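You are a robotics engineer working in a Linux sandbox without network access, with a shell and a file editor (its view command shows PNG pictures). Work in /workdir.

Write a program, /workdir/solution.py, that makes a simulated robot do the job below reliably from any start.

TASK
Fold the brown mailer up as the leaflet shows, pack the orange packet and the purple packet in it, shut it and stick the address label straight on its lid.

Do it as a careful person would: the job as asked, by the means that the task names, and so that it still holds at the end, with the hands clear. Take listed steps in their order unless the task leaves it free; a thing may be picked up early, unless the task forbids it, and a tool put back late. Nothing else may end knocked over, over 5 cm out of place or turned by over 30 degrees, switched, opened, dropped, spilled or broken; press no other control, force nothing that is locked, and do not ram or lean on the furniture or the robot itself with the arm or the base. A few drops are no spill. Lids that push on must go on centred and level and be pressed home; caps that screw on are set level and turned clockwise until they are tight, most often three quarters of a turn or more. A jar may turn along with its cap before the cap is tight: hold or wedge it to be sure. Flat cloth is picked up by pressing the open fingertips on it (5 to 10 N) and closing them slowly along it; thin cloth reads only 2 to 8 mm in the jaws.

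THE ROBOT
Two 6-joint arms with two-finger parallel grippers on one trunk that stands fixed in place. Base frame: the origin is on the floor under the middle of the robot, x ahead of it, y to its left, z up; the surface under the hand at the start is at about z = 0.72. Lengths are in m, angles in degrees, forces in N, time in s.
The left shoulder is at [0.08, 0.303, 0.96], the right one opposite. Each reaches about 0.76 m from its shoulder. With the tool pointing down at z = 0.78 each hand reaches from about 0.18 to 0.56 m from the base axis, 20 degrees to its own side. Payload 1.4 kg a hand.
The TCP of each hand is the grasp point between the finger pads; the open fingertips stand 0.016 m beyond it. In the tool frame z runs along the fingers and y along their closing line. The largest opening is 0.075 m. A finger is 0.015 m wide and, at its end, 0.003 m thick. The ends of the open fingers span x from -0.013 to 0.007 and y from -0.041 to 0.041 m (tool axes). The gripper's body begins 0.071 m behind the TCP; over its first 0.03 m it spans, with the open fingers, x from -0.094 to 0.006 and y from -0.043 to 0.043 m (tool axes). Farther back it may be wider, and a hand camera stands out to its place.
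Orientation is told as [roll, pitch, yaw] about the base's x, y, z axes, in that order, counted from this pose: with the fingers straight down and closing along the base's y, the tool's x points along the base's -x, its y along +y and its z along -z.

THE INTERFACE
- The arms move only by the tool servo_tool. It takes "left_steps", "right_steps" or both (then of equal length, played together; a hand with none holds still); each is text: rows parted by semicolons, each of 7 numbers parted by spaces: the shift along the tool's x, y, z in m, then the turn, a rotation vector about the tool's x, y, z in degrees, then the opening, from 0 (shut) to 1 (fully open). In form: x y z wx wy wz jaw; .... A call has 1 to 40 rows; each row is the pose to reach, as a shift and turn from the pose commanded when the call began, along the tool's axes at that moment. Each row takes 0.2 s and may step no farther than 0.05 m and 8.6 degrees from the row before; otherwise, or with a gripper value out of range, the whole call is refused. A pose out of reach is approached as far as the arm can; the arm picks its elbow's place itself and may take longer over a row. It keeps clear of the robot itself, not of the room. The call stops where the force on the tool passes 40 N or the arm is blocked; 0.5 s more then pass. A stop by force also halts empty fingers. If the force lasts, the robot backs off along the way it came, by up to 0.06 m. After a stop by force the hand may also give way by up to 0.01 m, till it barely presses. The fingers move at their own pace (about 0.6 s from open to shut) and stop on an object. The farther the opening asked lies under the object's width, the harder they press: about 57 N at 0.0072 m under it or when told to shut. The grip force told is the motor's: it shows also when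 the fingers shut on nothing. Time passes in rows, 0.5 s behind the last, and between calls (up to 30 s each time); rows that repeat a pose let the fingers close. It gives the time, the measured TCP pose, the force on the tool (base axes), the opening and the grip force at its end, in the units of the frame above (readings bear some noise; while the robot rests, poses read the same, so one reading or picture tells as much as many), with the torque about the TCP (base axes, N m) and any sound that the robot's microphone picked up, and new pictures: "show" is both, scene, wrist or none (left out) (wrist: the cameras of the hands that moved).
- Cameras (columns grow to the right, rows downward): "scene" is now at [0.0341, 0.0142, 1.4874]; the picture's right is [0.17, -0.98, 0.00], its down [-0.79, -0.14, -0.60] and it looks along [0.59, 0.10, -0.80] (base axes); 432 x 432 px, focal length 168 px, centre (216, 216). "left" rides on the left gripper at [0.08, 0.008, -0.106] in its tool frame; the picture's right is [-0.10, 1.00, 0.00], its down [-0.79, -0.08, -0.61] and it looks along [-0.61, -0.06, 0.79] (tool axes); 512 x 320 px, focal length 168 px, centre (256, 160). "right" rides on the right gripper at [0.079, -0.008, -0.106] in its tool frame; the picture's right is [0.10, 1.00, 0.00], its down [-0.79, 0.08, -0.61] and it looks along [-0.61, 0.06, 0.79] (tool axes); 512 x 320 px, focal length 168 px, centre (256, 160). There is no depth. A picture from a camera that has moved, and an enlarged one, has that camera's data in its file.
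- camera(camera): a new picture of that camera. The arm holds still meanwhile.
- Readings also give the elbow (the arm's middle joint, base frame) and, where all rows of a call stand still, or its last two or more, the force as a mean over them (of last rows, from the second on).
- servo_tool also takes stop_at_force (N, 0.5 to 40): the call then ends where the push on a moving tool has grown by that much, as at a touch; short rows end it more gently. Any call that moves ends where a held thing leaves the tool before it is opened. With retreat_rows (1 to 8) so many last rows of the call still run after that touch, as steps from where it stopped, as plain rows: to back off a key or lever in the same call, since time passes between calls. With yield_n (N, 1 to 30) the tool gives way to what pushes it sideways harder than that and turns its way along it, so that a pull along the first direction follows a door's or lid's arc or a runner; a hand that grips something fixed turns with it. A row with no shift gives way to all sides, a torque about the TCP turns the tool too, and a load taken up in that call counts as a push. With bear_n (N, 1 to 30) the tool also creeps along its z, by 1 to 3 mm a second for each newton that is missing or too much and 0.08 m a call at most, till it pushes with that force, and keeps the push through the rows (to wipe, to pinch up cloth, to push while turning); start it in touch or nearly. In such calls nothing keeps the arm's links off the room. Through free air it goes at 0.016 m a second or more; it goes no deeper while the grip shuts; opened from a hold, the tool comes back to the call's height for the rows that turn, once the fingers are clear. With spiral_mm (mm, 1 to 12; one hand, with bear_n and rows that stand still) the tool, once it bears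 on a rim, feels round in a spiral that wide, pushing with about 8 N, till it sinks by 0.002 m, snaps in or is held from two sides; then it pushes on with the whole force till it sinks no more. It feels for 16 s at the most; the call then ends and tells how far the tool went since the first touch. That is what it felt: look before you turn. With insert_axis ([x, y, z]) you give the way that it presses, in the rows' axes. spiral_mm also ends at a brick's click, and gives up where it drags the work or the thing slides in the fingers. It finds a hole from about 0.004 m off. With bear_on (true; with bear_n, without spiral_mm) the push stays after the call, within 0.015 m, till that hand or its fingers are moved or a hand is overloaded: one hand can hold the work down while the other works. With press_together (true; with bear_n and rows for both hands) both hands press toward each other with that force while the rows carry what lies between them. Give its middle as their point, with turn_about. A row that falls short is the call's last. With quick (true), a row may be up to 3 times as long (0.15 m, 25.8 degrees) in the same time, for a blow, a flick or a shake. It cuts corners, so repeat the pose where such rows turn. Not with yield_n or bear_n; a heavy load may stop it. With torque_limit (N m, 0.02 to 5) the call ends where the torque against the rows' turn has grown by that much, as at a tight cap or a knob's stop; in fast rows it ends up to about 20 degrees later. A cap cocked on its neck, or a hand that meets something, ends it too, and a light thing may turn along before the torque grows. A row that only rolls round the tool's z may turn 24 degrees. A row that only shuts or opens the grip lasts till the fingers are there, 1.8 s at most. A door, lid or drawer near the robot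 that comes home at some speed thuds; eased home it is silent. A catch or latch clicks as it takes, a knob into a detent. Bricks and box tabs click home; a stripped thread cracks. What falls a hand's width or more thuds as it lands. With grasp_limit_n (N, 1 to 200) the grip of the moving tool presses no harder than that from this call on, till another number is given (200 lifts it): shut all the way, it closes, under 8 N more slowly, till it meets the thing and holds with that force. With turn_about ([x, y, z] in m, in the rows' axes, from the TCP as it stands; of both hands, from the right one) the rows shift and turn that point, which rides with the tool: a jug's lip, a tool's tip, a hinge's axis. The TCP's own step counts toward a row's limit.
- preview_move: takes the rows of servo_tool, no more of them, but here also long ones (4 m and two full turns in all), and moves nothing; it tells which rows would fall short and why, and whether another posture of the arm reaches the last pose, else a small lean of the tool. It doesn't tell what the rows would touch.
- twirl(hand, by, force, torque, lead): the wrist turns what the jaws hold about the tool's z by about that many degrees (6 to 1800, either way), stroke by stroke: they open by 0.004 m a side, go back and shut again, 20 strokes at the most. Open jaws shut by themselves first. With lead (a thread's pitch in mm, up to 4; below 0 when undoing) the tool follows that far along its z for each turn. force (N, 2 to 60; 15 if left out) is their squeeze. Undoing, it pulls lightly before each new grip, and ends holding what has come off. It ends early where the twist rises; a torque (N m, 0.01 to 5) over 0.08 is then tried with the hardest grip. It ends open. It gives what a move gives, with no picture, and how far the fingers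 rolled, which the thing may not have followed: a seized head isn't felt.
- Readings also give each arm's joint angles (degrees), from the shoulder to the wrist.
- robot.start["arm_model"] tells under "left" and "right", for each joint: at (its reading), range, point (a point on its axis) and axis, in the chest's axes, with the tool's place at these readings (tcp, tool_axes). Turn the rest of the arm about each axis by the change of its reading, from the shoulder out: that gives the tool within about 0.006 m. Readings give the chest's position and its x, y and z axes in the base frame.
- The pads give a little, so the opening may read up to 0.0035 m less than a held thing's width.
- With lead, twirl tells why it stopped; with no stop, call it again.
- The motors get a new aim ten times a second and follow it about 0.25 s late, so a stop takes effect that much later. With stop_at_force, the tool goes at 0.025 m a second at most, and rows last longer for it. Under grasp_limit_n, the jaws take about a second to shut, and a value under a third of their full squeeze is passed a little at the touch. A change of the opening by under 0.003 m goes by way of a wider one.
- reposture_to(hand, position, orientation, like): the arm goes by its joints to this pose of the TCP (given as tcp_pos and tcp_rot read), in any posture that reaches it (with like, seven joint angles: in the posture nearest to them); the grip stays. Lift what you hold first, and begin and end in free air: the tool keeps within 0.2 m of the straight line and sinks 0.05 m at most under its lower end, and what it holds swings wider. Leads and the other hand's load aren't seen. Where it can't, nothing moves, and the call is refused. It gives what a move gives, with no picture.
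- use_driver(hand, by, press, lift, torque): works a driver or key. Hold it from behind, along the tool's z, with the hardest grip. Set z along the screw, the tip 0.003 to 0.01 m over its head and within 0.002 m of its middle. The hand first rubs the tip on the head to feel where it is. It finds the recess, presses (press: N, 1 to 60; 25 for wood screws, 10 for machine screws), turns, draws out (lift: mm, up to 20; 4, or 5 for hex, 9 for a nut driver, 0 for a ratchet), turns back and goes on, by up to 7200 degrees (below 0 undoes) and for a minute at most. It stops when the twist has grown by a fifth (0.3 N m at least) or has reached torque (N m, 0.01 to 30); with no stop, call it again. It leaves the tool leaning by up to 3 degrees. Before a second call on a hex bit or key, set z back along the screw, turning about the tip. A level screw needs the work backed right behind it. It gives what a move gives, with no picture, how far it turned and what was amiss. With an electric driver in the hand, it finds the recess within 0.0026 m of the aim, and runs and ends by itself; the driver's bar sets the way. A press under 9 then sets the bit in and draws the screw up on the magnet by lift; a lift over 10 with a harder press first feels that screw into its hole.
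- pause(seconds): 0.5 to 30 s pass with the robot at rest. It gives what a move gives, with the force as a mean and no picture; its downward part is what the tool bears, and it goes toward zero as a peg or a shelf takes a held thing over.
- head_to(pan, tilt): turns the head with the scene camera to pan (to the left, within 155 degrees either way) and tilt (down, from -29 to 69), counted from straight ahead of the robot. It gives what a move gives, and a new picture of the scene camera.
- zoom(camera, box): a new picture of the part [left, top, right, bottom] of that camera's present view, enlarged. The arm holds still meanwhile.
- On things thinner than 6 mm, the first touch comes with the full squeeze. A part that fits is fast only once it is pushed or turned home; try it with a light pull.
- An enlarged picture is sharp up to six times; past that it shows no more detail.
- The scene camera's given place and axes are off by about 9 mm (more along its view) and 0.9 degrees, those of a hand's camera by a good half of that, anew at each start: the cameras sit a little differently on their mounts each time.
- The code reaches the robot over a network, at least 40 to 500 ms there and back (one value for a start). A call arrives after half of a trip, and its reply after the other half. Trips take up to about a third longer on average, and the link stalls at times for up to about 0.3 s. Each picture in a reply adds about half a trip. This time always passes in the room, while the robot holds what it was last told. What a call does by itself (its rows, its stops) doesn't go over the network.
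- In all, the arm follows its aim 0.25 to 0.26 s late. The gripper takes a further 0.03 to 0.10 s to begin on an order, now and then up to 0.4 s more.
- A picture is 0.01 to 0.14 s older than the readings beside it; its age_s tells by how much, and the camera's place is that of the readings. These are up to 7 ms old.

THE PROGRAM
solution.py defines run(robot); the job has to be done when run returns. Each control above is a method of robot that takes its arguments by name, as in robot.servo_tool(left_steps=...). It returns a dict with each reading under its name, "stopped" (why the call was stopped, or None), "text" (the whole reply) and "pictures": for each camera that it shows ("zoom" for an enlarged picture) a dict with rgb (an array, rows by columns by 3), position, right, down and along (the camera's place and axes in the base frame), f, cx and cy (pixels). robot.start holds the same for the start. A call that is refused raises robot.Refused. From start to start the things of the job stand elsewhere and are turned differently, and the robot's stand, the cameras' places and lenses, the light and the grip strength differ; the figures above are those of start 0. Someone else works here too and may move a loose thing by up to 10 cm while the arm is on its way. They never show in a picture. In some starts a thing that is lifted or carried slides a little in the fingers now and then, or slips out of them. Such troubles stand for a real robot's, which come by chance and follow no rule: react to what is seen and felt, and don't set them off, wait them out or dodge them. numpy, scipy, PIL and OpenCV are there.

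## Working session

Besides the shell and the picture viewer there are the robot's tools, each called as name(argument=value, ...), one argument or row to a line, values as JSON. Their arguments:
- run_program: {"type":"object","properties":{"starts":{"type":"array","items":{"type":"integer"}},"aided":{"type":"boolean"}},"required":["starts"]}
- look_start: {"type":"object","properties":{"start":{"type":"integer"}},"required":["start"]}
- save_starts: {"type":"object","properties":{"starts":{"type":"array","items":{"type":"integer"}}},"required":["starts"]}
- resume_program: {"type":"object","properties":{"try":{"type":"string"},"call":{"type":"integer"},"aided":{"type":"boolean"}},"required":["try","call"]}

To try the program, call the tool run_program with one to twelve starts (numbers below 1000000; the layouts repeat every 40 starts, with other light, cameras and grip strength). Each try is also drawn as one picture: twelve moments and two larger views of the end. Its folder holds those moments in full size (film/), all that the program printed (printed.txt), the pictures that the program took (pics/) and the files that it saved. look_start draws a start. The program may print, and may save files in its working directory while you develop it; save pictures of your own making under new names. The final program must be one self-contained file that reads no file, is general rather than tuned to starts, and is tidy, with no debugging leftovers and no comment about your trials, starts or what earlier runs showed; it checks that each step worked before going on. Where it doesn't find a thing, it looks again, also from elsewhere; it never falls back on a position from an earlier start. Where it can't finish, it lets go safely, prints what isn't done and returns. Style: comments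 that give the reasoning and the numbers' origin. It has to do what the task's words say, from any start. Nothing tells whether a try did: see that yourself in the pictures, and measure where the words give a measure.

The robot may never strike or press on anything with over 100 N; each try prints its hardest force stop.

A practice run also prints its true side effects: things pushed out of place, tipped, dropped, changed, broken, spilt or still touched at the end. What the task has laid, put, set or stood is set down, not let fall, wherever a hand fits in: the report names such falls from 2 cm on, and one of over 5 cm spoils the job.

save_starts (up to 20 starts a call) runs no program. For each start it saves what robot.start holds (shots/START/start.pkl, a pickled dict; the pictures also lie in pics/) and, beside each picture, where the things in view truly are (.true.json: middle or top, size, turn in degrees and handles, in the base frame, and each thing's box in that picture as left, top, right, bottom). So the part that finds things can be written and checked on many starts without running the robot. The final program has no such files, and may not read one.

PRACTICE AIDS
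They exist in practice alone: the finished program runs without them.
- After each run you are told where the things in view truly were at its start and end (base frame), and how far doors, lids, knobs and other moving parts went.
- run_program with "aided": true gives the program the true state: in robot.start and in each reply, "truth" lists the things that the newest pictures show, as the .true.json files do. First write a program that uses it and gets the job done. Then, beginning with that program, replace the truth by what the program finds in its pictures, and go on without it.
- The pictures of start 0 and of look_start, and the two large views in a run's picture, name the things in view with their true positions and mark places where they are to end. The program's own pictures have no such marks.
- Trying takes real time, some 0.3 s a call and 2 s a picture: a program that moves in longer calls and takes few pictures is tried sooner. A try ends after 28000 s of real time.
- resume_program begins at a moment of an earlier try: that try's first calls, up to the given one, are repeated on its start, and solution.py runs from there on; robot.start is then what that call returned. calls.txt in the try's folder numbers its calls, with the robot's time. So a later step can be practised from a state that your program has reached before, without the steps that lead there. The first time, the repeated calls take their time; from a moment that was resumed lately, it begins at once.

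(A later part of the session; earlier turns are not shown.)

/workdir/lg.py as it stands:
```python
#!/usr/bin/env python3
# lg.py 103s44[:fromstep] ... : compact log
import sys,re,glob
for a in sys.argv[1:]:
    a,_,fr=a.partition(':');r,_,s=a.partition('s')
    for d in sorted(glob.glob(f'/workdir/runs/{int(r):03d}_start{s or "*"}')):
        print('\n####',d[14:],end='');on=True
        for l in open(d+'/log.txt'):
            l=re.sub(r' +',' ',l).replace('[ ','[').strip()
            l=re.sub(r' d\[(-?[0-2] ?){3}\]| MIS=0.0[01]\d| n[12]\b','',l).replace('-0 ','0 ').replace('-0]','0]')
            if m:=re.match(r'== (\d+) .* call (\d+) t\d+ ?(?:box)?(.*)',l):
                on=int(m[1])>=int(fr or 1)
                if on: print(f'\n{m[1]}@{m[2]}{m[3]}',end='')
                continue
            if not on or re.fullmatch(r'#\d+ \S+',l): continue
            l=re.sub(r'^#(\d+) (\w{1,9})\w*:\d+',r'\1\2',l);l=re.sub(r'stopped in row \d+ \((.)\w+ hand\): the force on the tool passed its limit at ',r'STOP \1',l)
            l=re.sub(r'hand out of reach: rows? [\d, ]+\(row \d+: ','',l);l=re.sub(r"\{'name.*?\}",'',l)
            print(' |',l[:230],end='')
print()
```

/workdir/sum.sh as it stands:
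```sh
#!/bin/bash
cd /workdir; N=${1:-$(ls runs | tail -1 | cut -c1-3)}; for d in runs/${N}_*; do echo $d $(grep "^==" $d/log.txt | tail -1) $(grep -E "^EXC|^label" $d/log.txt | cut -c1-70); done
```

run_program(
  starts=[272,275,276,277,278,279,280,285,288,297,305,313],
  aided=true,
)

```text
start 272: the program ran to its end; ended at 1218 s after 544 calls; force stops 1, the hardest at 42 N; side effects: none; picture: runs/151_start272/film.png
truly, at the start (base frame, m): brown mailer middle [0.435, -0.135, 0.721], turned -41.0 degrees; orange packet middle [0.465, 0.209, 0.728], turned -73.0 degrees; brown mailer inside top [0.438, -0.132, 0.723], turned -41.0 degrees; purple packet middle [0.335, 0.337, 0.728], turned -135.0 degrees; address label middle [0.379, -0.369, 0.795], turned -84.0 degrees; brown mailer left lid wing middle [0.471, 0.046, 0.721], turned to 0.0 degrees (shut 90.0, open 0.0); brown mailer left back ear middle [0.41, -0.008, 0.721], turned to 0.0 degrees (shut 90.0, open 0.0); brown mailer left inner wall middle [0.306, -0.021, 0.721], turned to 0.0 degrees (shut 90.0, open 0.0); brown mailer left front ear middle [0.306, -0.126, 0.721], turned to -0.0 degrees (shut 90.0, open 0.0); brown mailer left wall top middle [0.329, -0.041, 0.721], turned to 0.0 degrees (shut 90.0, open 0.0); brown mailer front wall middle [0.383, -0.195, 0.721], turned to 0.0 degrees (shut 90.0, open 0.0); brown mailer left outer wall middle [0.352, -0.061, 0.721], turned to -0.0 degrees (shut 90.0, open 0.0); brown mailer lid middle [0.54, -0.016, 0.721], turned to -0.0 degrees (shut 90.0, open 0.0); brown mailer tuck flap middle [0.589, 0.04, 0.721], turned to -0.0 degrees (shut 90.0, open 0.0); brown mailer back wall middle [0.488, -0.074, 0.721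], turned to -0.0 degrees (shut 90.0, open 0.0); brown mailer right front ear middle [0.461, -0.262, 0.721], turned to -0.0 degrees (shut 90.0, open 0.0)
truly, at the end (base frame, m): brown mailer middle [0.413, -0.022, 0.721], turned -64.0 degrees; purple packet middle [0.413, -0.024, 0.747], turned 115.0 degrees; address label middle [0.423, -0.04, 0.776], turned -63.0 degrees; pin cap middle [0.33, 0.535, 0.738], turned -47.0 degrees; axle cap middle [0.395, 0.534, 0.742], turned 81.0 degrees; label feeder middle [0.426, -0.364, 0.757], turned -84.0 degrees; wooden hub middle [0.34, 0.615, 0.746], turned -118.0 degrees; bobbin cradle middle [0.415, 0.58, 0.73], turned -90.0 degrees; paper bobbin middle [0.47, 0.61, 0.777], turned -118.0 degrees; die spring middle [0.31, -0.684, 0.73], turned -90.0 degrees; side guide middle [0.4, -0.66, 0.728], turned -90.0 degrees; die spring middle [0.31, -0.736, 0.73], turned -90.0 degrees; side guide middle [0.4, -0.71, 0.728], turned -90.0 degrees; feed block middle [0.505, -0.675, 0.738], turned -90.0 degrees; die spring middle [0.31, -0.788, 0.73], turned -90.0 degrees; pressure bar middle [0.405, -0.77, 0.726], turned -90.0 degrees
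truly, parts that move: brown mailer left lid wing turns from 90 (shut) to 0 (open) degrees: 0 at the start, -0.5 to 164.2 on the way, 94.4 at the end; brown mailer left back ear turns from 90 (shut) to 0 (open) degrees: 0 at the start, -28.1 to 153 on the way, 89.4 at the end; brown mailer left inner wall turns from 90 (shut) to 0 (open) degrees: 0 at the start, -4.9 to 99.2 on the way, 97 at the end; brown mailer left front ear turns from 90 (shut) to 0 (open) degrees: -0 at the start, -26.5 to 154.7 on the way, 89.4 at the end; brown mailer left wall top turns from 90 (shut) to 0 (open) degrees: 0 at the start, -0.4 to 98.9 on the way, 82.1 at the end; brown mailer front wall turns from 90 (shut) to 0 (open) degrees: 0 at the start, 0 to 145.8 on the way, 85.2 at the end; brown mailer left outer wall turns from 90 (shut) to 0 (open) degrees: -0 at the start, -0.1 to 90.7 on the way, 89.5 at the end; brown mailer lid turns from 90 (shut) to 0 (open) degrees: -0 at the start, -4.2 to 95.2 on the way, 95.2 at the end

start 275: the program ran to its end; ended at 1013 s after 467 calls; force stops 0; side effects: none; picture: runs/151_start275/film.png
truly, at the start (base frame, m): brown mailer middle [0.282, -0.069, 0.721], turned -97.0 degrees; orange packet middle [0.357, 0.332, 0.728], turned -141.0 degrees; brown mailer inside top [0.286, -0.069, 0.723], turned -97.0 degrees; purple packet middle [0.57, 0.173, 0.728], turned 79.0 degrees; address label middle [0.402, -0.418, 0.795], turned -79.0 degrees; brown mailer right back ear middle [0.348, -0.18, 0.721], turned to 0.0 degrees (shut 90.0, open 0.0); brown mailer right lid wing middle [0.429, -0.179, 0.721], turned to 0.0 degrees (shut 90.0, open 0.0); brown mailer back wall middle [0.362, -0.078,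 0.721], turned to -0.0 degrees (shut 90.0, open 0.0); brown mailer right outer wall middle [0.269, -0.179, 0.721], turned to -0.0 degrees (shut 90.0, open 0.0); brown mailer lid middle [0.44, -0.088, 0.721], turned to -0.0 degrees (shut 90.0, open 0.0); brown mailer right wall top middle [0.265, -0.209, 0.721], turned to 0.0 degrees (shut 90.0, open 0.0); brown mailer right inner wall middle [0.262, -0.239, 0.721], turned to 0.0 degrees (shut 90.0, open 0.0); brown mailer tuck flap middle [0.514, -0.096, 0.721], turned to -0.0 degrees (shut 90.0, open 0.0); brown mailer right front ear middle [0.192, -0.161, 0.721], turned to -0.0 degrees (shut 90.0, open 0.0); brown mailer left back ear middle [0.373, 0.024, 0.721], turned to 0.0 degrees (shut 90.0, open 0.0); brown mailer left lid wing middle [0.451, 0.004, 0.721], turned to 0.0 degrees (shut 90.0, open 0.0)
truly, at the end (base frame, m): brown mailer middle [0.398, -0.032, 0.721], turned -71.0 degrees; purple packet middle [0.397, -0.038, 0.747], turned -71.0 degrees; address label middle [0.405, -0.049, 0.776], turned -71.0 degrees; pin cap middle [0.28, 0.535, 0.738], turned -47.0 degrees; axle cap middle [0.345, 0.534, 0.742], turned 81.0 degrees; wooden hub middle [0.29, 0.615, 0.746], turned -118.0 degrees; bobbin cradle middle [0.365, 0.58, 0.73], turned -90.0 degrees; paper bobbin middle [0.42, 0.61, 0.777], turned -118.0 degrees; label feeder middle [0.449, -0.408, 0.757], turned -79.0 degrees; die spring middle [0.26, -0.684, 0.73], turned -90.0 degrees; side guide middle [0.35, -0.66, 0.728], turned -90.0 degrees; side guide middle [0.35, -0.71, 0.728], turned -90.0 degrees; die spring middle [0.26, -0.736, 0.73], turned -90.0 degrees; feed block middle [0.455, -0.675, 0.738], turned -90.0 degrees; die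 spring middle [0.26, -0.788, 0.73], turned -90.0 degrees; pressure bar middle [0.355, -0.77, 0.726], turned -90.0 degrees
truly, parts that move: brown mailer right back ear turns from 90 (shut) to 0 (open) degrees: 0 at the start, -22.2 to 150.7 on the way, 89.4 at the end; brown mailer right lid wing turns from 90 (shut) to 0 (open) degrees: 0 at the start, 0 to 159.9 on the way, 91.1 at the end; brown mailer back wall turns from 90 (shut) to 0 (open) degrees: -0 at the start, -0.1 to 145.9 on the way, 88.6 at the end; brown mailer right outer wall turns from 90 (shut) to 0 (open) degrees: -0 at the start, -0.4 to 90.5 on the way, 89.5 at the end; brown mailer lid turns from 90 (shut) to 0 (open) degrees: -0 at the start, -4.2 to 94 on the way, 94 at the end; brown mailer right wall top turns from 90 (shut) to 0 (open) degrees: 0 at the start, -0.6 to 98.4 on the way, 84.1 at the end; brown mailer right inner wall turns from 90 (shut) to 0 (open) degrees: 0 at the start, -2.5 to 101.9 on the way, 95.1 at the end; brown mailer tuck flap turns from 90 (shut) to 0 (open) degrees: -0 at the start, -1.5 to 125 on the way, 85.2 at the end

start 276: the program ran to its end; ended at 1061 s after 514 calls; force stops 1, the hardest at 40 N; side effects: none; picture: runs/151_start276/film.png
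truly, at the start (base frame, m): brown mailer middle [0.39, 0.114, 0.721], turned -97.0 degrees; orange packet middle [0.367, 0.425, 0.728], turned 56.0 degrees; brown mailer inside top [0.394, 0.113, 0.723], turned -97.0 degrees; purple packet middle [0.506, 0.352, 0.728], turned -88.0 degrees; address label middle [0.57, -0.181, 0.795], turned -98.0 degrees; brown mailer right front ear middle [0.3, 0.021, 0.721], turned to -0.0 degrees (shut 90.0, open 0.0); brown mailer right wall top middle [0.373, -0.027, 0.721], turned to 0.0 degrees (shut 90.0, open 0.0); brown mailer right inner wall middle [0.37, -0.057, 0.721], turned to 0.0 degrees (shut 90.0, open 0.0); brown mailer right outer wall middle [0.377, 0.003, 0.721], turned to -0.0 degrees (shut 90.0, open 0.0); brown mailer front wall middle [0.311, 0.123, 0.721], turned to 0.0 degrees (shut 90.0, open 0.0); brown mailer left inner wall middle [0.411, 0.284, 0.721], turned to 0.0 degrees (shut 90.0, open 0.0); brown mailer right back ear middle [0.456, 0.002, 0.721], turned to 0.0 degrees (shut 90.0, open 0.0); brown mailer left wall top middle [0.407, 0.254, 0.721], turned to 0.0 degrees (shut 90.0, open 0.0); brown mailer left front ear middle [0.324, 0.225, 0.721], turned to -0.0 degrees (shut 90.0, open 0.0); brown mailer left outer wall middle [0.403, 0.224, 0.721], turned to -0.0 degrees (shut 90.0, open 0.0); brown mailer back wall middle [0.47, 0.104, 0.721], turned to -0.0 degrees (shut 90.0, open 0.0)
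truly, at the end (base frame, m): brown mailer middle [0.405, -0.029, 0.721], turned -66.0 degrees; purple packet middle [0.408, -0.033, 0.747], turned 115.0 degrees; address label middle [0.554, -0.172, 0.753], turned -99.0 degrees; die spring middle [0.31, -0.534, 0.73], turned -90.0 degrees; die spring middle [0.31, -0.586, 0.73], turned -90.0 degrees; side guide middle [0.4, -0.51, 0.728], turned -90.0 degrees; die spring middle [0.31, -0.638, 0.73], turned -90.0 degrees; side guide middle [0.4, -0.56, 0.728], turned -90.0 degrees; pressure bar middle [0.405, -0.62, 0.726], turned -90.0 degrees; die spring middle [0.31, -0.69, 0.73], turned -90.0 degrees; axle cap middle [0.395, 0.684, 0.742], turned 81.0 degrees; feed block middle [0.505, -0.525, 0.738], turned -90.0 degrees; pressure bar middle [0.405, -0.68, 0.726], turned -90.0 degrees; wooden hub middle [0.34, 0.765, 0.746], turned -118.0 degrees; slotted cheek middle [0.52, -0.615, 0.749], turned -90.0 degrees; bobbin cradle middle [0.415, 0.73, 0.73], turned -90.0 degrees
truly, parts that move: brown mailer right front ear turns from 90 (shut) to 0 (open) degrees: -0 at the start, -47.3 to 154.5 on the way, 89.5 at the end; brown mailer right wall top turns from 90 (shut) to 0 (open) degrees: 0 at the start, -0.6 to 98.8 on the way, 82.6 at the end; brown mailer right inner wall turns from 90 (shut) to 0 (open) degrees: 0 at the start, -3.8 to 103.4 on the way, 96.6 at the end; brown mailer right outer wall turns from 90 (shut) to 0 (open) degrees: -0 at the start, -0.1 to 90.5 on the way, 89.5 at the end; brown mailer front wall turns from 90 (shut) to 0 (open) degrees: 0 at the start, 0 to 151.5 on the way, 89 at the end; brown mailer left inner wall turns from 90 (shut) to 0 (open) degrees: 0 at the start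, -2.5 to 99.2 on the way, 97.5 at the end; brown mailer right back ear turns from 90 (shut) to 0 (open) degrees: 0 at the start, -26.7 to 152.7 on the way, 89.5 at the end; brown mailer left wall top turns from 90 (shut) to 0 (open) degrees: 0 at the start, -0.4 to 98.8 on the way, 81.6 at the end

start 277: the program ran to its end; ended at 1104 s after 502 calls; force stops 1, the hardest at 40 N; side effects: none; picture: runs/151_start277/film.png
truly, at the start (base frame, m): brown mailer middle [0.382, -0.053, 0.721], turned -100.0 degrees; orange packet middle [0.535, 0.165, 0.728], turned 84.0 degrees; brown mailer inside top [0.385, -0.054, 0.723], turned -100.0 degrees; purple packet middle [0.47, 0.357, 0.728], turned 17.0 degrees; address label middle [0.448, -0.366, 0.795], turned -100.0 degrees; brown mailer left inner wall middle [0.411, 0.117, 0.721], turned to 0.0 degrees (shut 90.0, open 0.0); brown mailer left wall top middle [0.406, 0.087, 0.721], turned to 0.0 degrees (shut 90.0, open 0.0); brown mailer left front ear middle [0.322, 0.062, 0.721], turned to -0.0 degrees (shut 90.0, open 0.0); brown mailer left outer wall middle [0.4, 0.056, 0.721], turned to -0.0 degrees (shut 90.0, open 0.0); brown mailer right front ear middle [0.287, -0.141, 0.721], turned to -0.0 degrees (shut 90.0, open 0.0); brown mailer right outer wall middle [0.363, -0.162, 0.721], turned to -0.0 degrees (shut 90.0, open 0.0); brown mailer front wall middle [0.303, -0.039, 0.721], turned to 0.0 degrees (shut 90.0, open 0.0); brown mailer right wall top middle [0.357, -0.193, 0.721], turned to 0.0 degrees (shut 90.0, open 0.0); brown mailer right inner wall middle [0.352, -0.223, 0.721], turned to 0.0 degrees (shut 90.0, open 0.0); brown mailer right back ear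 middle [0.441, -0.168, 0.721], turned to 0.0 degrees (shut 90.0, open 0.0); brown mailer left back ear middle [0.477, 0.035, 0.721], turned to 0.0 degrees (shut 90.0, open 0.0)
truly, at the end (base frame, m): brown mailer middle [0.41, -0.015, 0.721], turned -66.0 degrees; purple packet middle [0.407, -0.019, 0.747], turned -67.0 degrees; address label middle [0.422, -0.032, 0.776], turned -66.0 degrees; axle cap middle [0.395, 0.534, 0.742], turned 81.0 degrees; wooden hub middle [0.34, 0.615, 0.746], turned -118.0 degrees; bobbin cradle middle [0.415, 0.58, 0.73], turned -90.0 degrees; label feeder middle [0.496, -0.374, 0.757], turned -100.0 degrees; paper bobbin middle [0.47, 0.61, 0.777], turned -118.0 degrees; die spring middle [0.31, -0.684, 0.73], turned -90.0 degrees; side guide middle [0.4, -0.66, 0.728], turned -90.0 degrees; die spring middle [0.31, -0.736, 0.73], turned -90.0 degrees; side guide middle [0.4, -0.71, 0.728], turned -90.0 degrees; feed block middle [0.505, -0.675, 0.738], turned -90.0 degrees; die spring middle [0.31, -0.788, 0.73], turned -90.0 degrees; pressure bar middle [0.405, -0.77, 0.726], turned -90.0 degrees; brown mailer right front ear middle [0.414, -0.101, 0.749], turned to 89.4 degrees (shut 90.0, open 0.0)
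truly, parts that move: brown mailer left inner wall turns from 90 (shut) to 0 (open) degrees: 0 at the start, -2.2 to 99.2 on the way, 96.2 at the end; brown mailer left wall top turns from 90 (shut) to 0 (open) degrees: 0 at the start, -0.3 to 99.2 on the way, 83 at the end; brown mailer left front ear turns from 90 (shut) to 0 (open) degrees: -0 at the start, -37.1 to 156.4 on the way, 89.4 at the end; brown mailer left outer wall turns from 90 (shut) to 0 (open) degrees: -0 at the start, -0 to 90.9 on the way, 89.5 at the end; brown mailer right front ear turns from 90 (shut) to 0 (open) degrees: -0 at the start, -37.1 to 153.5 on the way, 89.4 at the end; brown mailer right outer wall turns from 90 (shut) to 0 (open) degrees: -0 at the start, -0.6 to 90.4 on the way, 89.5 at the end; brown mailer front wall turns from 90 (shut) to 0 (open) degrees: 0 at the start, 0 to 148.9 on the way, 86.3 at the end; brown mailer right wall top turns from 90 (shut) to 0 (open) degrees: 0 at the start, -0.6 to 99.1 on the way, 91 at the end

start 278: the program ran to its end; ended at 1064 s after 487 calls; force stops 0; side effects: none; picture: runs/151_start278/film.png
truly, at the start (base frame, m): brown mailer middle [0.428, 0.094, 0.721], turned -116.0 degrees; orange packet middle [0.383, 0.398, 0.728], turned 163.0 degrees; brown mailer inside top [0.431, 0.093, 0.723], turned -116.0 degrees; purple packet middle [0.609, 0.335, 0.728], turned -42.0 degrees; address label middle [0.471, -0.259, 0.795], turned -56.0 degrees; brown mailer right front ear middle [0.312, 0.037, 0.721], turned to -0.0 degrees (shut 90.0, open 0.0); brown mailer right inner wall middle [0.351, -0.06, 0.721], turned to 0.0 degrees (shut 90.0, open 0.0); brown mailer right wall top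 middle [0.365, -0.033, 0.721], turned to 0.0 degrees (shut 90.0, open 0.0); brown mailer right outer wall middle [0.378, -0.005, 0.721], turned to -0.0 degrees (shut 90.0, open 0.0); brown mailer left front ear middle [0.403, 0.221, 0.721], turned to -0.0 degrees (shut 90.0, open 0.0); brown mailer front wall middle [0.356, 0.13, 0.721], turned to 0.0 degrees (shut 90.0, open 0.0); brown mailer right back ear middle [0.453, -0.033, 0.721], turned to 0.0 degrees (shut 90.0, open 0.0); brown mailer left outer wall middle [0.477, 0.194, 0.721], turned to -0.0 degrees (shut 90.0, open 0.0); brown mailer left wall top middle [0.491, 0.222, 0.721], turned to 0.0 degrees (shut 90.0, open 0.0); brown mailer left inner wall middle [0.504, 0.249, 0.721], turned to 0.0 degrees (shut 90.0, open 0.0); brown mailer back wall middle [0.5, 0.059, 0.721], turned to -0.0 degrees (shut 90.0, open 0.0)
truly, at the end (base frame, m): brown mailer middle [0.398, -0.009, 0.721], turned -61.0 degrees; purple packet middle [0.398, -0.012, 0.747], turned -62.0 degrees; address label middle [0.409, -0.025, 0.776], turned -62.0 degrees; die spring middle [0.31, -0.584, 0.73], turned -90.0 degrees; side guide middle [0.4, -0.56, 0.728], turned -90.0 degrees; pin cap middle [0.33, 0.635, 0.738], turned -47.0 degrees; die spring middle [0.31, -0.636, 0.73], turned -90.0 degrees; side guide middle [0.4, -0.61, 0.728], turned -90.0 degrees; axle cap middle [0.395, 0.634, 0.742], turned 81.0 degrees; die spring middle [0.31, -0.688, 0.73], turned -90.0 degrees; pressure bar middle [0.405, -0.67, 0.726], turned -90.0 degrees; feed block middle [0.505, -0.575, 0.738], turned -90.0 degrees; bobbin cradle middle [0.415, 0.68, 0.73], turned -90.0 degrees; die spring middle [0.31, -0.74, 0.73], turned -90.0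 degrees; paper bobbin middle [0.47, 0.71, 0.777], turned -118.0 degrees; pressure bar middle [0.405, -0.73, 0.726], turned -90.0 degrees
truly, parts that move: brown mailer right front ear turns from 90 (shut) to 0 (open) degrees: -0 at the start, -40.3 to 155.1 on the way, 89.4 at the end; brown mailer right inner wall turns from 90 (shut) to 0 (open) degrees: 0 at the start, -4.1 to 99.4 on the way, 93.8 at the end; brown mailer right wall top turns from 90 (shut) to 0 (open) degrees: 0 at the start, -0.5 to 98.5 on the way, 85.4 at the end; brown mailer right outer wall turns from 90 (shut) to 0 (open) degrees: -0 at the start, -0.2 to 90.5 on the way, 89.5 at the end; brown mailer left front ear turns from 90 (shut) to 0 (open) degrees: -0 at the start, -40.3 to 154.9 on the way, 89.4 at the end; brown mailer front wall turns from 90 (shut) to 0 (open) degrees: 0 at the start, 0 to 149.7 on the way, 87.7 at the end; brown mailer right back ear turns from 90 (shut) to 0 (open) degrees: 0 at the start, -20.5 to 152.1 on the way, 89.4 at the end; brown mailer left outer wall turns from 90 (shut) to 0 (open) degrees: -0 at the start, -0.1 to 90.7 on the way, 89.5 at the end

start 279: the program ran to its end; ended at 1110 s after 518 calls; force stops 1, the hardest at 40 N; side effects: none; picture: runs/151_start279/film.png
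truly, at the start (base frame, m): brown mailer middle [0.503, 0.014, 0.721], turned 150.0 degrees; orange packet middle [0.399, 0.351, 0.728], turned -102.0 degrees; brown mailer inside top [0.501, 0.011, 0.723], turned 150.0 degrees; purple packet middle [0.501, 0.295, 0.728], turned -44.0 degrees; address label middle [0.548, -0.329, 0.795], turned -114.0 degrees; brown mailer right lid wing middle [0.344, -0.078, 0.721], turned to 0.0 degrees (shut 90.0, open 0.0); brown mailer right back ear middle [0.375, -0.003, 0.721], turned to 0.0 degrees (shut 90.0, open 0.0); brown mailer lid middle [0.424, -0.123, 0.721], turned to -0.0 degrees (shut 90.0, open 0.0); brown mailer right inner wall middle [0.353, 0.1, 0.721], turned to 0.0 degrees (shut 90.0, open 0.0); brown mailer tuck flap middle [0.388, -0.188, 0.721], turned to -0.0 degrees (shut 90.0, open 0.0); brown mailer right wall top middle [0.38, 0.085, 0.721], turned to 0.0 degrees (shut 90.0, open 0.0); brown mailer right outer wall middle [0.406, 0.069, 0.721], turned to -0.0 degrees (shut 90.0, open 0.0); brown mailer back wall middle [0.463, -0.055, 0.721], turned to -0.0 degrees (shut 90.0, open 0.0); brown mailer right front ear middle [0.452, 0.134, 0.721], turned to -0.0 degrees (shut 90.0, open 0.0); brown mailer left lid wing middle [0.504, -0.169, 0.721], turned to 0.0 degrees (shut 90.0, open 0.0); brown mailer left back ear middle [0.553, -0.105, 0.721], turned to 0.0 degrees (shut 90.0, open 0.0)
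truly, at the end (base frame, m): brown mailer middle [0.389, -0.009, 0.721], turned -66.0 degrees; orange packet middle [0.389, -0.011, 0.731], turned 113.0 degrees; purple packet middle [0.389, -0.012, 0.747], turned -66.0 degrees; address label middle [0.397, -0.025, 0.776], turned -67.0 degrees; axle cap middle [0.395, 0.534, 0.742], turned 81.0 degrees; wooden hub middle [0.34, 0.615, 0.746], turned -118.0 degrees; bobbin cradle middle [0.415, 0.58, 0.73], turned -90.0 degrees; die spring middle [0.31, -0.684, 0.73], turned -90.0 degrees; paper bobbin middle [0.47, 0.61, 0.777], turned -118.0 degrees; side guide middle [0.4, -0.66, 0.728], turned -90.0 degrees; die spring middle [0.31, -0.736, 0.73], turned -90.0 degrees; side guide middle [0.4, -0.71, 0.728], turned -90.0 degrees; feed block middle [0.505, -0.675, 0.738], turned -90.0 degrees; label feeder middle [0.592, -0.349, 0.757], turned -114.0 degrees; die spring middle [0.31, -0.788, 0.73], turned -90.0 degrees; pressure bar middle [0.405, -0.77, 0.726], turned -90.0 degrees
truly, parts that move: brown mailer right lid wing turns from 90 (shut) to 0 (open) degrees: 0 at the start, 0 to 160.9 on the way, 95.4 at the end; brown mailer right back ear turns from 90 (shut) to 0 (open) degrees: 0 at the start, -26 to 152.3 on the way, 89.4 at the end; brown mailer lid turns from 90 (shut) to 0 (open) degrees: -0 at the start, -4 to 94.2 on the way, 94 at the end; brown mailer right inner wall turns from 90 (shut) to 0 (open) degrees: 0 at the start, -2.8 to 98 on the way, 94.2 at the end; brown mailer tuck flap turns from 90 (shut) to 0 (open) degrees: -0 at the start, -1.5 to 126.8 on the way, 85.1 at the end; brown mailer right wall top turns from 90 (shut) to 0 (open) degrees: 0 at the start, -0.7 to 98.7 on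 the way, 85 at the end; brown mailer right outer wall turns from 90 (shut) to 0 (open) degrees: -0 at the start, -0.1 to 90.5 on the way, 89.5 at the end; brown mailer back wall turns from 90 (shut) to 0 (open) degrees: -0 at the start, -0.1 to 147.2 on the way, 88.6 at the end

start 280: the program ran to its end; ended at 1190 s after 505 calls; force stops 0; side effects: none; picture: runs/151_start280/film.png
truly, at the start (base frame, m): brown mailer middle [0.425, 0.105, 0.721], turned -138.0 degrees; orange packet middle [0.396, 0.525, 0.728], turned -61.0 degrees; brown mailer inside top [0.428, 0.102, 0.723], turned -138.0 degrees; purple packet middle [0.382, 0.354, 0.728], turned 18.0 degrees; address label middle [0.372, -0.267, 0.795], turned -81.0 degrees; side guide middle [0.35, -0.51, 0.728], turned -90.0 degrees; feed block middle [0.455, -0.525, 0.738], turned -90.0 degrees; label feeder middle [0.42, -0.26, 0.757], turned -81.0 degrees; side guide middle [0.35, -0.56, 0.728], turned -90.0 degrees; die spring middle [0.26, -0.534, 0.73], turned -90.0 degrees; slotted cheek middle [0.47, -0.615, 0.749], turned -90.0 degrees; pressure bar middle [0.355, -0.62, 0.726], turned -90.0 degrees; slotted cheek middle [0.47, -0.68, 0.749], turned -90.0 degrees; pressure bar middle [0.355, -0.68, 0.726], turned -90.0 degrees; brown mailer front wall middle [0.372, 0.164, 0.721], turned to 0.0 degrees (shut 90.0, open 0.0); brown mailer left front ear middle [0.449, 0.232, 0.721], turned to -0.0 degrees (shut 90.0, open 0.0)
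truly, at the end (base frame, m): brown mailer middle [0.397, -0.019, 0.721], turned -66.0 degrees; orange packet middle [0.4, -0.022, 0.731], turned 115.0 degrees; purple packet middle [0.398, -0.021, 0.747], turned -66.0 degrees; address label middle [0.405, -0.036, 0.776], turned -66.0 degrees; die spring middle [0.26, -0.534, 0.73], turned -90.0 degrees; side guide middle [0.35, -0.51, 0.728], turned -90.0 degrees; die spring middle [0.26, -0.586, 0.73], turned -90.0 degrees; side guide middle [0.35, -0.56, 0.728], turned -90.0 degrees; die spring middle [0.26, -0.638, 0.73], turned -90.0 degrees; pressure bar middle [0.355, -0.62, 0.726], turned -90.0 degrees; feed block middle [0.455, -0.525, 0.738], turned -90.0 degrees; die spring middle [0.26, -0.69, 0.73], turned -90.0 degrees; axle cap middle [0.345, 0.684, 0.742], turned 81.0 degrees; label feeder middle [0.419, -0.26, 0.757], turned -81.0 degrees; pressure bar middle [0.355, -0.68, 0.726], turned -90.0 degrees; slotted cheek middle [0.47, -0.615, 0.749], turned -90.0 degrees
truly, parts that move: brown mailer front wall turns from 90 (shut) to 0 (open) degrees: 0 at the start, 0 to 148.5 on the way, 88 at the end; brown mailer left front ear turns from 90 (shut) to 0 (open) degrees: -0 at the start, -35.4 to 156 on the way, 89.4 at the end; brown mailer back wall turns from 90 (shut) to 0 (open) degrees: -0 at the start, -0.1 to 146.9 on the way, 90 at the end; brown mailer right outer wall turns from 90 (shut) to 0 (open) degrees: -0 at the start, -0.1 to 90.5 on the way, 89.5 at the end; brown mailer left outer wall turns from 90 (shut) to 0 (open) degrees: -0 at the start, -0.1 to 90.9 on the way, 89.5 at the end; brown mailer right front ear turns from 90 (shut) to 0 (open) degrees: -0 at the start, -35.4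 to 153.3 on the way, 89.4 at the end; brown mailer right back ear turns from 90 (shut) to 0 (open) degrees: 0 at the start, -25 to 152.3 on the way, 89.4 at the end; brown mailer right wall top turns from 90 (shut) to 0 (open) degrees: 0 at the start, -0.6 to 99 on the way, 85.8 at the end

start 285: the program ran to its end; ended at 1215 s after 472 calls; force stops 1, the hardest at 40 N; side effects: none; picture: runs/151_start285/film.png
truly, at the start (base frame, m): brown mailer middle [0.425, 0.038, 0.721], turned -88.0 degrees; orange packet middle [0.342, 0.403, 0.728], turned 167.0 degrees; brown mailer inside top [0.429, 0.038, 0.723], turned -88.0 degrees; purple packet middle [0.547, 0.32, 0.728], turned 10.0 degrees; address label middle [0.346, -0.329, 0.795], turned -65.0 degrees; brown mailer left front ear middle [0.343, 0.138, 0.721], turned to -0.0 degrees (shut 90.0, open 0.0); brown mailer right front ear middle [0.35, -0.067, 0.721], turned to -0.0 degrees (shut 90.0, open 0.0); brown mailer left inner wall middle [0.42, 0.21, 0.721], turned to 0.0 degrees (shut 90.0, open 0.0); brown mailer left wall top middle [0.421, 0.18, 0.721], turned to 0.0 degrees (shut 90.0, open 0.0); brown mailer left outer wall middle [0.422, 0.149, 0.721], turned to -0.0 degrees (shut 90.0, open 0.0); brown mailer front wall middle [0.346, 0.036, 0.721], turned to 0.0 degrees (shut 90.0, open 0.0); brown mailer right outer wall middle [0.429, -0.073, 0.721], turned to -0.0 degrees (shut 90.0, open 0.0); brown mailer right wall top middle [0.43, -0.104, 0.721], turned to 0.0 degrees (shut 90.0, open 0.0); brown mailer left back ear middle [0.5, 0.143, 0.721], turned to 0.0 degrees (shut 90.0, open 0.0); brown mailer right inner wall middle [0.431, -0.134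, 0.721], turned to 0.0 degrees (shut 90.0, open 0.0); brown mailer back wall middle [0.505, 0.041, 0.721], turned to -0.0 degrees (shut 90.0, open 0.0)
truly, at the end (base frame, m): brown mailer middle [0.402, -0.008, 0.721], turned -65.0 degrees; purple packet middle [0.402, -0.014, 0.747], turned -65.0 degrees; address label middle [0.414, -0.025, 0.776], turned -66.0 degrees; die spring middle [0.31, -0.584, 0.73], turned -90.0 degrees; label feeder middle [0.389, -0.309, 0.757], turned -65.0 degrees; side guide middle [0.4, -0.56, 0.728], turned -90.0 degrees; die spring middle [0.31, -0.636, 0.73], turned -90.0 degrees; side guide middle [0.4, -0.61, 0.728], turned -90.0 degrees; axle cap middle [0.395, 0.634, 0.742], turned 81.0 degrees; die spring middle [0.31, -0.688, 0.73], turned -90.0 degrees; pressure bar middle [0.405, -0.67, 0.726], turned -90.0 degrees; feed block middle [0.505, -0.575, 0.738], turned -90.0 degrees; bobbin cradle middle [0.415, 0.68, 0.73], turned -90.0 degrees; die spring middle [0.31, -0.74, 0.73], turned -90.0 degrees; paper bobbin middle [0.47, 0.71, 0.777], turned -118.0 degrees; pressure bar middle [0.405, -0.73, 0.726], turned -90.0 degrees
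truly, parts that move: brown mailer left front ear turns from 90 (shut) to 0 (open) degrees: -0 at the start, -29.6 to 159.7 on the way, 89.4 at the end; brown mailer right front ear turns from 90 (shut) to 0 (open) degrees: -0 at the start, -29.6 to 153 on the way, 89.4 at the end; brown mailer left inner wall turns from 90 (shut) to 0 (open) degrees: 0 at the start, -4.4 to 102 on the way, 97.9 at the end; brown mailer left wall top turns from 90 (shut) to 0 (open) degrees: 0 at the start, -0.4 to 98.9 on the way, 81.3 at the end; brown mailer left outer wall turns from 90 (shut) to 0 (open) degrees: -0 at the start, -0 to 91.2 on the way, 89.5 at the end; brown mailer front wall turns from 90 (shut) to 0 (open) degrees: 0 at the start, 0 to 147.3 on the way, 85.9 at the end; brown mailer right outer wall turns from 90 (shut) to 0 (open) degrees: -0 at the start, -0.8 to 90.5 on the way, 89.5 at the end; brown mailer right wall top turns from 90 (shut) to 0 (open) degrees: 0 at the start, -0.5 to 98.7 on the way, 82.7 at the end

start 288: the program ran to its end; ended at 1111 s after 459 calls; force stops 0; side effects: none; picture: runs/151_start288/film.png
truly, at the start (base frame, m): brown mailer middle [0.436, 0.087, 0.721], turned -118.0 degrees; orange packet middle [0.392, 0.325, 0.728], turned 73.0 degrees; brown mailer inside top [0.44, 0.085, 0.723], turned -118.0 degrees; purple packet middle [0.534, 0.403, 0.728], turned 55.0 degrees; address label middle [0.558, -0.336, 0.795], turned -88.0 degrees; brown mailer right front ear middle [0.319, 0.033, 0.721], turned to -0.0 degrees (shut 90.0, open 0.0); brown mailer right inner wall middle [0.356, -0.065, 0.721], turned to 0.0 degrees (shut 90.0, open 0.0); brown mailer right wall top middle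 [0.37, -0.038, 0.721], turned to 0.0 degrees (shut 90.0, open 0.0); brown mailer right outer wall middle [0.385, -0.011, 0.721], turned to -0.0 degrees (shut 90.0, open 0.0); brown mailer left front ear middle [0.414, 0.215, 0.721], turned to -0.0 degrees (shut 90.0, open 0.0); brown mailer front wall middle [0.366, 0.124, 0.721], turned to 0.0 degrees (shut 90.0, open 0.0); brown mailer right back ear middle [0.458, -0.04, 0.721], turned to 0.0 degrees (shut 90.0, open 0.0); brown mailer left outer wall middle [0.488, 0.186, 0.721], turned to -0.0 degrees (shut 90.0, open 0.0); brown mailer left wall top middle [0.502, 0.213, 0.721], turned to 0.0 degrees (shut 90.0, open 0.0); brown mailer left inner wall middle [0.516, 0.24, 0.721], turned to 0.0 degrees (shut 90.0, open 0.0); brown mailer back wall middle [0.507, 0.05, 0.721], turned to -0.0 degrees (shut 90.0, open 0.0)
truly, at the end (base frame, m): brown mailer middle [0.391, -0.029, 0.721], turned -69.0 degrees; purple packet middle [0.392, -0.031, 0.747], turned -69.0 degrees; address label middle [0.398, -0.047, 0.776], turned -69.0 degrees; pin cap middle [0.38, 0.585, 0.738], turned -47.0 degrees; die spring middle [0.36, -0.634, 0.73], turned -90.0 degrees; axle cap middle [0.445, 0.584, 0.742], turned 81.0 degrees; wooden hub middle [0.39, 0.665, 0.746], turned -118.0 degrees; die spring middle [0.36, -0.686, 0.73], turned -90.0 degrees; side guide middle [0.45, -0.61, 0.728], turned -90.0 degrees; bobbin cradle middle [0.465, 0.63, 0.73], turned -90.0 degrees; side guide middle [0.45, -0.66, 0.728], turned -90.0 degrees; die spring middle [0.36, -0.738, 0.73], turned -90.0 degrees; paper bobbin middle [0.52, 0.66, 0.777], turned -118.0 degrees; pressure bar middle [0.455, -0.72, 0.726], turned -90.0 degrees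; die spring middle [0.36, -0.79, 0.73], turned -90.0 degrees; feed block middle [0.555, -0.625, 0.738], turned -90.0 degrees
truly, parts that move: brown mailer right front ear turns from 90 (shut) to 0 (open) degrees: -0 at the start, -29.6 to 157.3 on the way, 89.4 at the end; brown mailer right inner wall turns from 90 (shut) to 0 (open) degrees: 0 at the start, -5.3 to 102.4 on the way, 95.4 at the end; brown mailer right wall top turns from 90 (shut) to 0 (open) degrees: 0 at the start, -0.6 to 98.9 on the way, 83.9 at the end; brown mailer right outer wall turns from 90 (shut) to 0 (open) degrees: -0 at the start, -0.1 to 90.5 on the way, 89.5 at the end; brown mailer left front ear turns from 90 (shut) to 0 (open) degrees: -0 at the start, -29.6 to 155 on the way, 89.4 at the end; brown mailer front wall turns from 90 (shut) to 0 (open) degrees: 0 at the start, 0 to 147.3 on the way, 86.6 at the end; brown mailer right back ear turns from 90 (shut) to 0 (open) degrees: 0 at the start, -24.4 to 150.6 on the way, 89.4 at the end; brown mailer left outer wall turns from 90 (shut) to 0 (open) degrees: -0 at the start, -0.1 to 90.6 on the way, 89.5 at the end

start 297: the program ran to its end; ended at 1144 s after 569 calls; force stops 5, the hardest at 42 N; side effects: none; picture: runs/151_start297/film.png
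truly, at the start (base frame, m): brown mailer middle [0.335, -0.021, 0.721], turned -108.0 degrees; orange packet middle [0.264, 0.206, 0.728], turned 83.0 degrees; brown mailer inside top [0.338, -0.022, 0.723], turned -108.0 degrees; purple packet middle [0.362, 0.287, 0.728], turned -130.0 degrees; address label middle [0.292, -0.333, 0.795], turned -57.0 degrees; brown mailer right outer wall middle [0.301, -0.127, 0.721], turned to -0.0 degrees (shut 90.0, open 0.0); brown mailer right wall top middle [0.291, -0.156, 0.721], turned to 0.0 degrees (shut 90.0, open 0.0); brown mailer right back ear middle [0.378, -0.143, 0.721], turned to 0.0 degrees (shut 90.0, open 0.0); brown mailer right front ear middle [0.228, -0.095, 0.721], turned to -0.0 degrees (shut 90.0, open 0.0); brown mailer right inner wall middle [0.282, -0.185, 0.721], turned to 0.0 degrees (shut 90.0, open 0.0); brown mailer back wall middle [0.411, -0.045, 0.721], turned to -0.0 degrees (shut 90.0, open 0.0); brown mailer front wall middle [0.259, 0.003, 0.721], turned to 0.0 degrees (shut 90.0, open 0.0); brown mailer left inner wall middle [0.387, 0.143, 0.721], turned to 0.0 degrees (shut 90.0, open 0.0); brown mailer left wall top middle [0.378, 0.114, 0.721], turned to 0.0 degrees (shut 90.0, open 0.0); brown mailer left front ear middle [0.291, 0.101, 0.721], turned to -0.0 degrees (shut 90.0, open 0.0); brown mailer right lid wing middle [0.458, -0.157, 0.721], turned to 0.0 degrees (shut 90.0, open 0.0)
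truly, at the end (base frame, m): brown mailer middle [0.39, -0.031, 0.721], turned -66.0 degrees; purple packet middle [0.392, -0.037, 0.747], turned 114.0 degrees; address label middle [0.399, -0.049, 0.776], turned -66.0 degrees; axle cap middle [0.295, 0.584, 0.742], turned 81.0 degrees; pin cap middle [0.23, 0.585, 0.738], turned -47.0 degrees; label feeder middle [0.332, -0.306, 0.757], turned -57.0 degrees; side guide middle [0.3, -0.61, 0.728], turned -90.0 degrees; die spring middle [0.21, -0.634, 0.73], turned -90.0 degrees; paper bobbin middle [0.37, 0.66, 0.777], turned -118.0 degrees; bobbin cradle middle [0.315, 0.63, 0.73], turned -90.0 degrees; wooden hub middle [0.24, 0.665, 0.746], turned -118.0 degrees; side guide middle [0.3, -0.66, 0.728], turned -90.0 degrees; die spring middle [0.21, -0.686, 0.73], turned -90.0 degrees; feed block middle [0.405, -0.625, 0.738], turned -90.0 degrees; pressure bar middle [0.305, -0.72, 0.726], turned -90.0 degrees; die spring middle [0.21, -0.738, 0.73], turned -90.0 degrees
truly, parts that move: brown mailer right outer wall turns from 90 (shut) to 0 (open) degrees: -0 at the start, -1.3 to 90.5 on the way, 89.5 at the end; brown mailer right wall top turns from 90 (shut) to 0 (open) degrees: 0 at the start, -0.6 to 98.2 on the way, 83 at the end; brown mailer right back ear turns from 90 (shut) to 0 (open) degrees: 0 at the start, -23.3 to 155.3 on the way, 89.4 at the end; brown mailer right front ear turns from 90 (shut) to 0 (open) degrees: -0 at the start, -27.9 to 154.4 on the way, 89.4 at the end; brown mailer right inner wall turns from 90 (shut) to 0 (open) degrees: 0 at the start, -2.2 to 104.5 on the way, 96.2 at the end; brown mailer back wall turns from 90 (shut) to 0 (open) degrees: -0 at the start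, -0.1 to 146.3 on the way, 88.3 at the end; brown mailer front wall turns from 90 (shut) to 0 (open) degrees: 0 at the start, 0 to 146.9 on the way, 86.6 at the end; brown mailer left inner wall turns from 90 (shut) to 0 (open) degrees: 0 at the start, -4 to 99.7 on the way, 87.2 at the end

start 305: the program ran to its end; ended at 1284 s after 660 calls; force stops 1, the hardest at 40 N; side effects: none; picture: runs/151_start305/film.png
truly, at the start (base frame, m): brown mailer middle [0.375, -0.019, 0.721], turned -14.0 degrees; orange packet middle [0.558, 0.291, 0.728], turned -128.0 degrees; brown mailer inside top [0.376, -0.015, 0.723], turned -14.0 degrees; purple packet middle [0.275, 0.292, 0.728], turned -151.0 degrees; address label middle [0.332, -0.317, 0.795], turned -61.0 degrees; brown mailer front wall middle [0.355, -0.096, 0.721], turned to 0.0 degrees (shut 90.0, open 0.0); brown mailer left front ear middle [0.256, -0.07, 0.721], turned to -0.0 degrees (shut 90.0, open 0.0); brown mailer left outer wall middle [0.267, 0.008, 0.721], turned to -0.0 degrees (shut 90.0, open 0.0); brown mailer right front ear middle [0.455, -0.121, 0.721], turned to -0.0 degrees (shut 90.0, open 0.0); brown mailer left wall top middle [0.237, 0.016, 0.721], turned to 0.0 degrees (shut 90.0, open 0.0); label feeder middle [0.374, -0.294, 0.757], turned -61.0 degrees; brown mailer left inner wall middle [0.208, 0.024, 0.721], turned to 0.0 degrees (shut 90.0, open 0.0); brown mailer right outer wall middle [0.482, -0.046, 0.721], turned to -0.0 degrees (shut 90.0, open 0.0); brown mailer back wall middle [0.395, 0.059, 0.721], turned to -0.0 degrees (shut 90.0, open 0.0); brown mailer left back ear middle [0.295, 0.083, 0.721], turned to 0.0 degrees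 (shut 90.0, open 0.0); brown mailer left lid wing middle [0.325, 0.158, 0.721], turned to 0.0 degrees (shut 90.0, open 0.0)
truly, at the end (base frame, m): brown mailer middle [0.389, -0.017, 0.721], turned -67.0 degrees; purple packet middle [0.391, -0.025, 0.747], turned 113.0 degrees; address label middle [0.395, -0.034, 0.776], turned -67.0 degrees; pin cap middle [0.23, 0.585, 0.738], turned -47.0 degrees; axle cap middle [0.295, 0.584, 0.742], turned 81.0 degrees; side guide middle [0.3, -0.61, 0.728], turned -90.0 degrees; die spring middle [0.21, -0.634, 0.73], turned -90.0 degrees; label feeder middle [0.374, -0.294, 0.757], turned -61.0 degrees; wooden hub middle [0.24, 0.665, 0.746], turned -118.0 degrees; bobbin cradle middle [0.315, 0.63, 0.73], turned -90.0 degrees; paper bobbin middle [0.37, 0.66, 0.777], turned -118.0 degrees; side guide middle [0.3, -0.66, 0.728], turned -90.0 degrees; die spring middle [0.21, -0.686, 0.73], turned -90.0 degrees; feed block middle [0.405, -0.625, 0.738], turned -90.0 degrees; pressure bar middle [0.305, -0.72, 0.726], turned -90.0 degrees; die spring middle [0.21, -0.738, 0.73], turned -90.0 degrees
truly, parts that move: brown mailer front wall turns from 90 (shut) to 0 (open) degrees: 0 at the start, 0 to 147.5 on the way, 87.6 at the end; brown mailer left front ear turns from 90 (shut) to 0 (open) degrees: -0 at the start, -30.6 to 156.9 on the way, 89.4 at the end; brown mailer left outer wall turns from 90 (shut) to 0 (open) degrees: -0 at the start, -0 to 90.9 on the way, 89.5 at the end; brown mailer right front ear turns from 90 (shut) to 0 (open) degrees: -0 at the start, -30.6 to 150.7 on the way, 89.4 at the end; brown mailer left wall top turns from 90 (shut) to 0 (open) degrees: 0 at the start, -0.2 to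 98.4 on the way, 92 at the end; brown mailer left inner wall turns from 90 (shut) to 0 (open) degrees: 0 at the start, -3.5 to 99.4 on the way, 87.2 at the end; brown mailer right outer wall turns from 90 (shut) to 0 (open) degrees: -0 at the start, -0.2 to 90.5 on the way, 89.6 at the end; brown mailer back wall turns from 90 (shut) to 0 (open) degrees: -0 at the start, -0 to 146.7 on the way, 89.5 at the end

start 313: the program ran to its end; ended at 1527 s after 654 calls; force stops 0; side effects: none; picture: runs/151_start313/film.png
truly, at the start (base frame, m): brown mailer middle [0.355, -0.185, 0.721], turned 34.0 degrees; orange packet middle [0.398, 0.129, 0.728], turned 165.0 degrees; brown mailer inside top [0.353, -0.182, 0.723], turned 34.0 degrees; purple packet middle [0.557, 0.115, 0.728], turned -31.0 degrees; address label middle [0.36, -0.419, 0.795], turned -95.0 degrees; brown mailer left outer wall middle [0.263, -0.247, 0.721], turned to -0.0 degrees (shut 90.0, open 0.0); brown mailer left front ear middle [0.314, -0.308, 0.721], turned to -0.0 degrees (shut 90.0, open 0.0); brown mailer front wall middle [0.4, -0.252, 0.721], turned to 0.0 degrees (shut 90.0, open 0.0); brown mailer left wall top middle [0.237, -0.264, 0.721], turned to 0.0 degrees (shut 90.0, open 0.0); brown mailer left back ear middle [0.226, -0.177, 0.721], turned to 0.0 degrees (shut 90.0, open 0.0); brown mailer back wall middle [0.311, -0.119, 0.721], turned to -0.0 degrees (shut 90.0, open 0.0); brown mailer left inner wall middle [0.212, -0.281, 0.721], turned to 0.0 degrees (shut 90.0, open 0.0); brown mailer tuck flap middle [0.226, 0.008, 0.721], turned to -0.0 degrees (shut 90.0, open 0.0); brown mailer lid middle [0.267, -0.054, 0.721], turned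 to -0.0 degrees (shut 90.0, open 0.0); brown mailer right lid wing middle [0.343, -0.002, 0.721], turned to 0.0 degrees (shut 90.0, open 0.0); brown mailer right outer wall middle [0.448, -0.124, 0.721], turned to -0.0 degrees (shut 90.0, open 0.0)
truly, at the end (base frame, m): brown mailer middle [0.397, -0.005, 0.721], turned -65.0 degrees; purple packet middle [0.401, -0.009, 0.747], turned -65.0 degrees; address label middle [0.41, -0.022, 0.776], turned -65.0 degrees; wooden hub middle [0.29, 0.565, 0.746], turned -118.0 degrees; axle cap middle [0.345, 0.484, 0.742], turned 81.0 degrees; label feeder middle [0.407, -0.423, 0.757], turned -95.0 degrees; bobbin cradle middle [0.365, 0.53, 0.73], turned -90.0 degrees; paper bobbin middle [0.42, 0.56, 0.777], turned -118.0 degrees; side guide middle [0.35, -0.71, 0.728], turned -90.0 degrees; die spring middle [0.26, -0.734, 0.73], turned -90.0 degrees; side guide middle [0.35, -0.76, 0.728], turned -90.0 degrees; feed block middle [0.455, -0.725, 0.738], turned -90.0 degrees; die spring middle [0.26, -0.786, 0.73], turned -90.0 degrees; brown mailer right front ear middle [0.402, -0.091, 0.749], turned to 89.4 degrees (shut 90.0, open 0.0)
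truly, parts that move: brown mailer left outer wall turns from 90 (shut) to 0 (open) degrees: -0 at the start, -0 to 91.2 on the way, 89.5 at the end; brown mailer left front ear turns from 90 (shut) to 0 (open) degrees: -0 at the start, -29.5 to 158.4 on the way, 89.4 at the end; brown mailer front wall turns from 90 (shut) to 0 (open) degrees: 0 at the start, 0 to 147.3 on the way, 86.5 at the end; brown mailer left wall top turns from 90 (shut) to 0 (open) degrees: 0 at the start, -0.3 to 98.8 on the way, 88.7 at the end; brown mailer left back ear turns from 90 (shut) to 0 (open) degrees: 0 at the start, -24.2 to 149.6 on the way, 89.4 at the end; brown mailer back wall turns from 90 (shut) to 0 (open) degrees: -0 at the start, -0.1 to 146.6 on the way, 88.2 at the end; brown mailer left inner wall turns from 90 (shut) to 0 (open) degrees: 0 at the start, -3.8 to 99.1 on the way, 90.5 at the end; brown mailer tuck flap turns from 90 (shut) to 0 (open) degrees: -0 at the start, -1.3 to 124.4 on the way, 84.7 at the end
```

```bash
cd /workdir; ./sum.sh 151 | cut -c1-120; ./lg.py 151s276:19 | tr '|' '\n' | cut -c1-200| tail -30; grep -h leant runs/151*/log.txt; for d in runs/151_*; do grep "^edges" $d/log.txt | awk '{printf "%s ",$3}'; echo; done
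```

```text
runs/151_start272 == 20 END call 543 t1216 box [400 -23] -65 label [20.6 1.1] 1.0 {'name': 'address label', 'centre': [0
runs/151_start275 == 20 END call 466 t1012 box [395 -22] -69 label [18.4 1.1] 0.0 {'name': 'address label', 'centre': [0
runs/151_start276 == 19 stick the label on call 435 t926 box [394 34] -82 EXC Failed('the label does not go on') ['stick
runs/151_start277 == 20 END call 501 t1102 box [401 -21] -67 label [20.4 4. ] 0.0 {'name': 'address label', 'centre': [0
runs/151_start278 == 20 END call 486 t1063 box [397 -19] -63 label [19.3 1.9] -1.0 {'name': 'address label', 'centre': [
runs/151_start279 == 20 END call 517 t1109 box [399 -21] -68 label [17.9 0.8] -1.0 {'name': 'address label', 'centre': [
runs/151_start280 == 20 END call 504 t1188 box [394 -15] -65 label [18.8 0.4] 0.0 {'name': 'address label', 'centre': [0
runs/151_start285 == 20 END call 471 t1212 box [397 -17] -67 label [20.5 3.7] -1.0 {'name': 'address label', 'centre': [
runs/151_start288 == 20 END call 458 t1109 box [396 -22] -68 label [19.3 0.1] 0.0 {'name': 'address label', 'centre': [0
runs/151_start297 == 20 END call 568 t1143 box [392 -19] -64 label [20.1 0.9] 0.0 {'name': 'address label', 'centre': [0
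runs/151_start305 == 20 END call 659 t1283 box [395 -14] -67 label [18. -1.1] -0.0 {'name': 'address label', 'centre': [
runs/151_start313 == 20 END call 653 t1525 box [397 -14] -67 label [20.9 4.6] -0.0 {'name': 'address label', 'centre': [

#### 151_start276
19@435 [394 34] -82 
 #437 match likeliest:1 [526 -148] 84 c0.82 
 #438 find label [525 -148] 81 c0.90 d[-6 -33 -2] tilt68 
 439stick_lab Lid=92 
 451square_up mv[-5 4 -1] 
 #455 match take_label:11 [527 -152] -96 c0.71 d[-2 -30 1] tilt68 
 #463 match see_label:3 [370 -17] -36 c0.00 d[-117 -202 61] tilt68 
 #466 match see_label:3 [364 -18] -35 c0.00 d[-115 -208 62] tilt68 
 #471 match take_label:11 [527 -154] -96 c0.71 d[0 -30 1] tilt68 
 #479 match see_label:3 [368 -16] -36 c0.00 d[-118 -204 61] tilt68 
 #482 match see_label:3 [364 -18] -35 c0.00 d[-115 -209 62] tilt68 
 #487 match take_label:11 [527 -152] -96 c0.72 d[-2 -30 1] tilt68 
 #495 match see_label:3 [369 -15] -36 c0.00 d[-118 -204 61] tilt68 
 #498 match see_label:3 [364 -18] -35 c0.00 d[-115 -208 62] tilt68 
 #503 match take_label:11 [527 -152] -96 c0.71 d[-2 -30 1] tilt68 
 #511 match see_label:3 [370 -15] -37 c0.00 d[-118 -203 61] tilt68 
 #514 match see_label:3 [364 -18] -35 c0.00 d[-115 -208 62] tilt68 
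 EXC Failed('the label does not go on') ['stick_label:for _ in attempts(4, "the label does not', 'attempts:raise Failed(complaint)']
   ! 264 turn_ear:18 the left forearm leant on something, up to 15 N
   ! 265 turn_ear:18 the left forearm leant on something, up to 5 N
   ! 439 hold_down:8 the left forearm leant on something, up to 6 N
483 399 371 345 333 305 308 337 283 357 319 485 
430 346 264 296 241 251 301 270 251 255 291 431 
514 283 293 314 267 292 400 394 382 336 333 514 
522 409 359 366 353 347 333 317 332 292 333 519 
506 331 325 296 375 368 428 377 366 332 252 508 
475 368 374 312 343 377 355 369 383 330 365 474 
507 309 328 352 379 326 371 378 326 373 342 511 
503 388 321 313 300 341 387 372 374 319 311 504 
518 338 320 282 350 342 396 372 365 351 323 517 
507 357 335 324 288 359 291 293 262 305 317 508 
496 336 310 308 300 297 308 322 328 310 314 490 
441 360 297 314 267 266 302 249 237 265 280 441 
```

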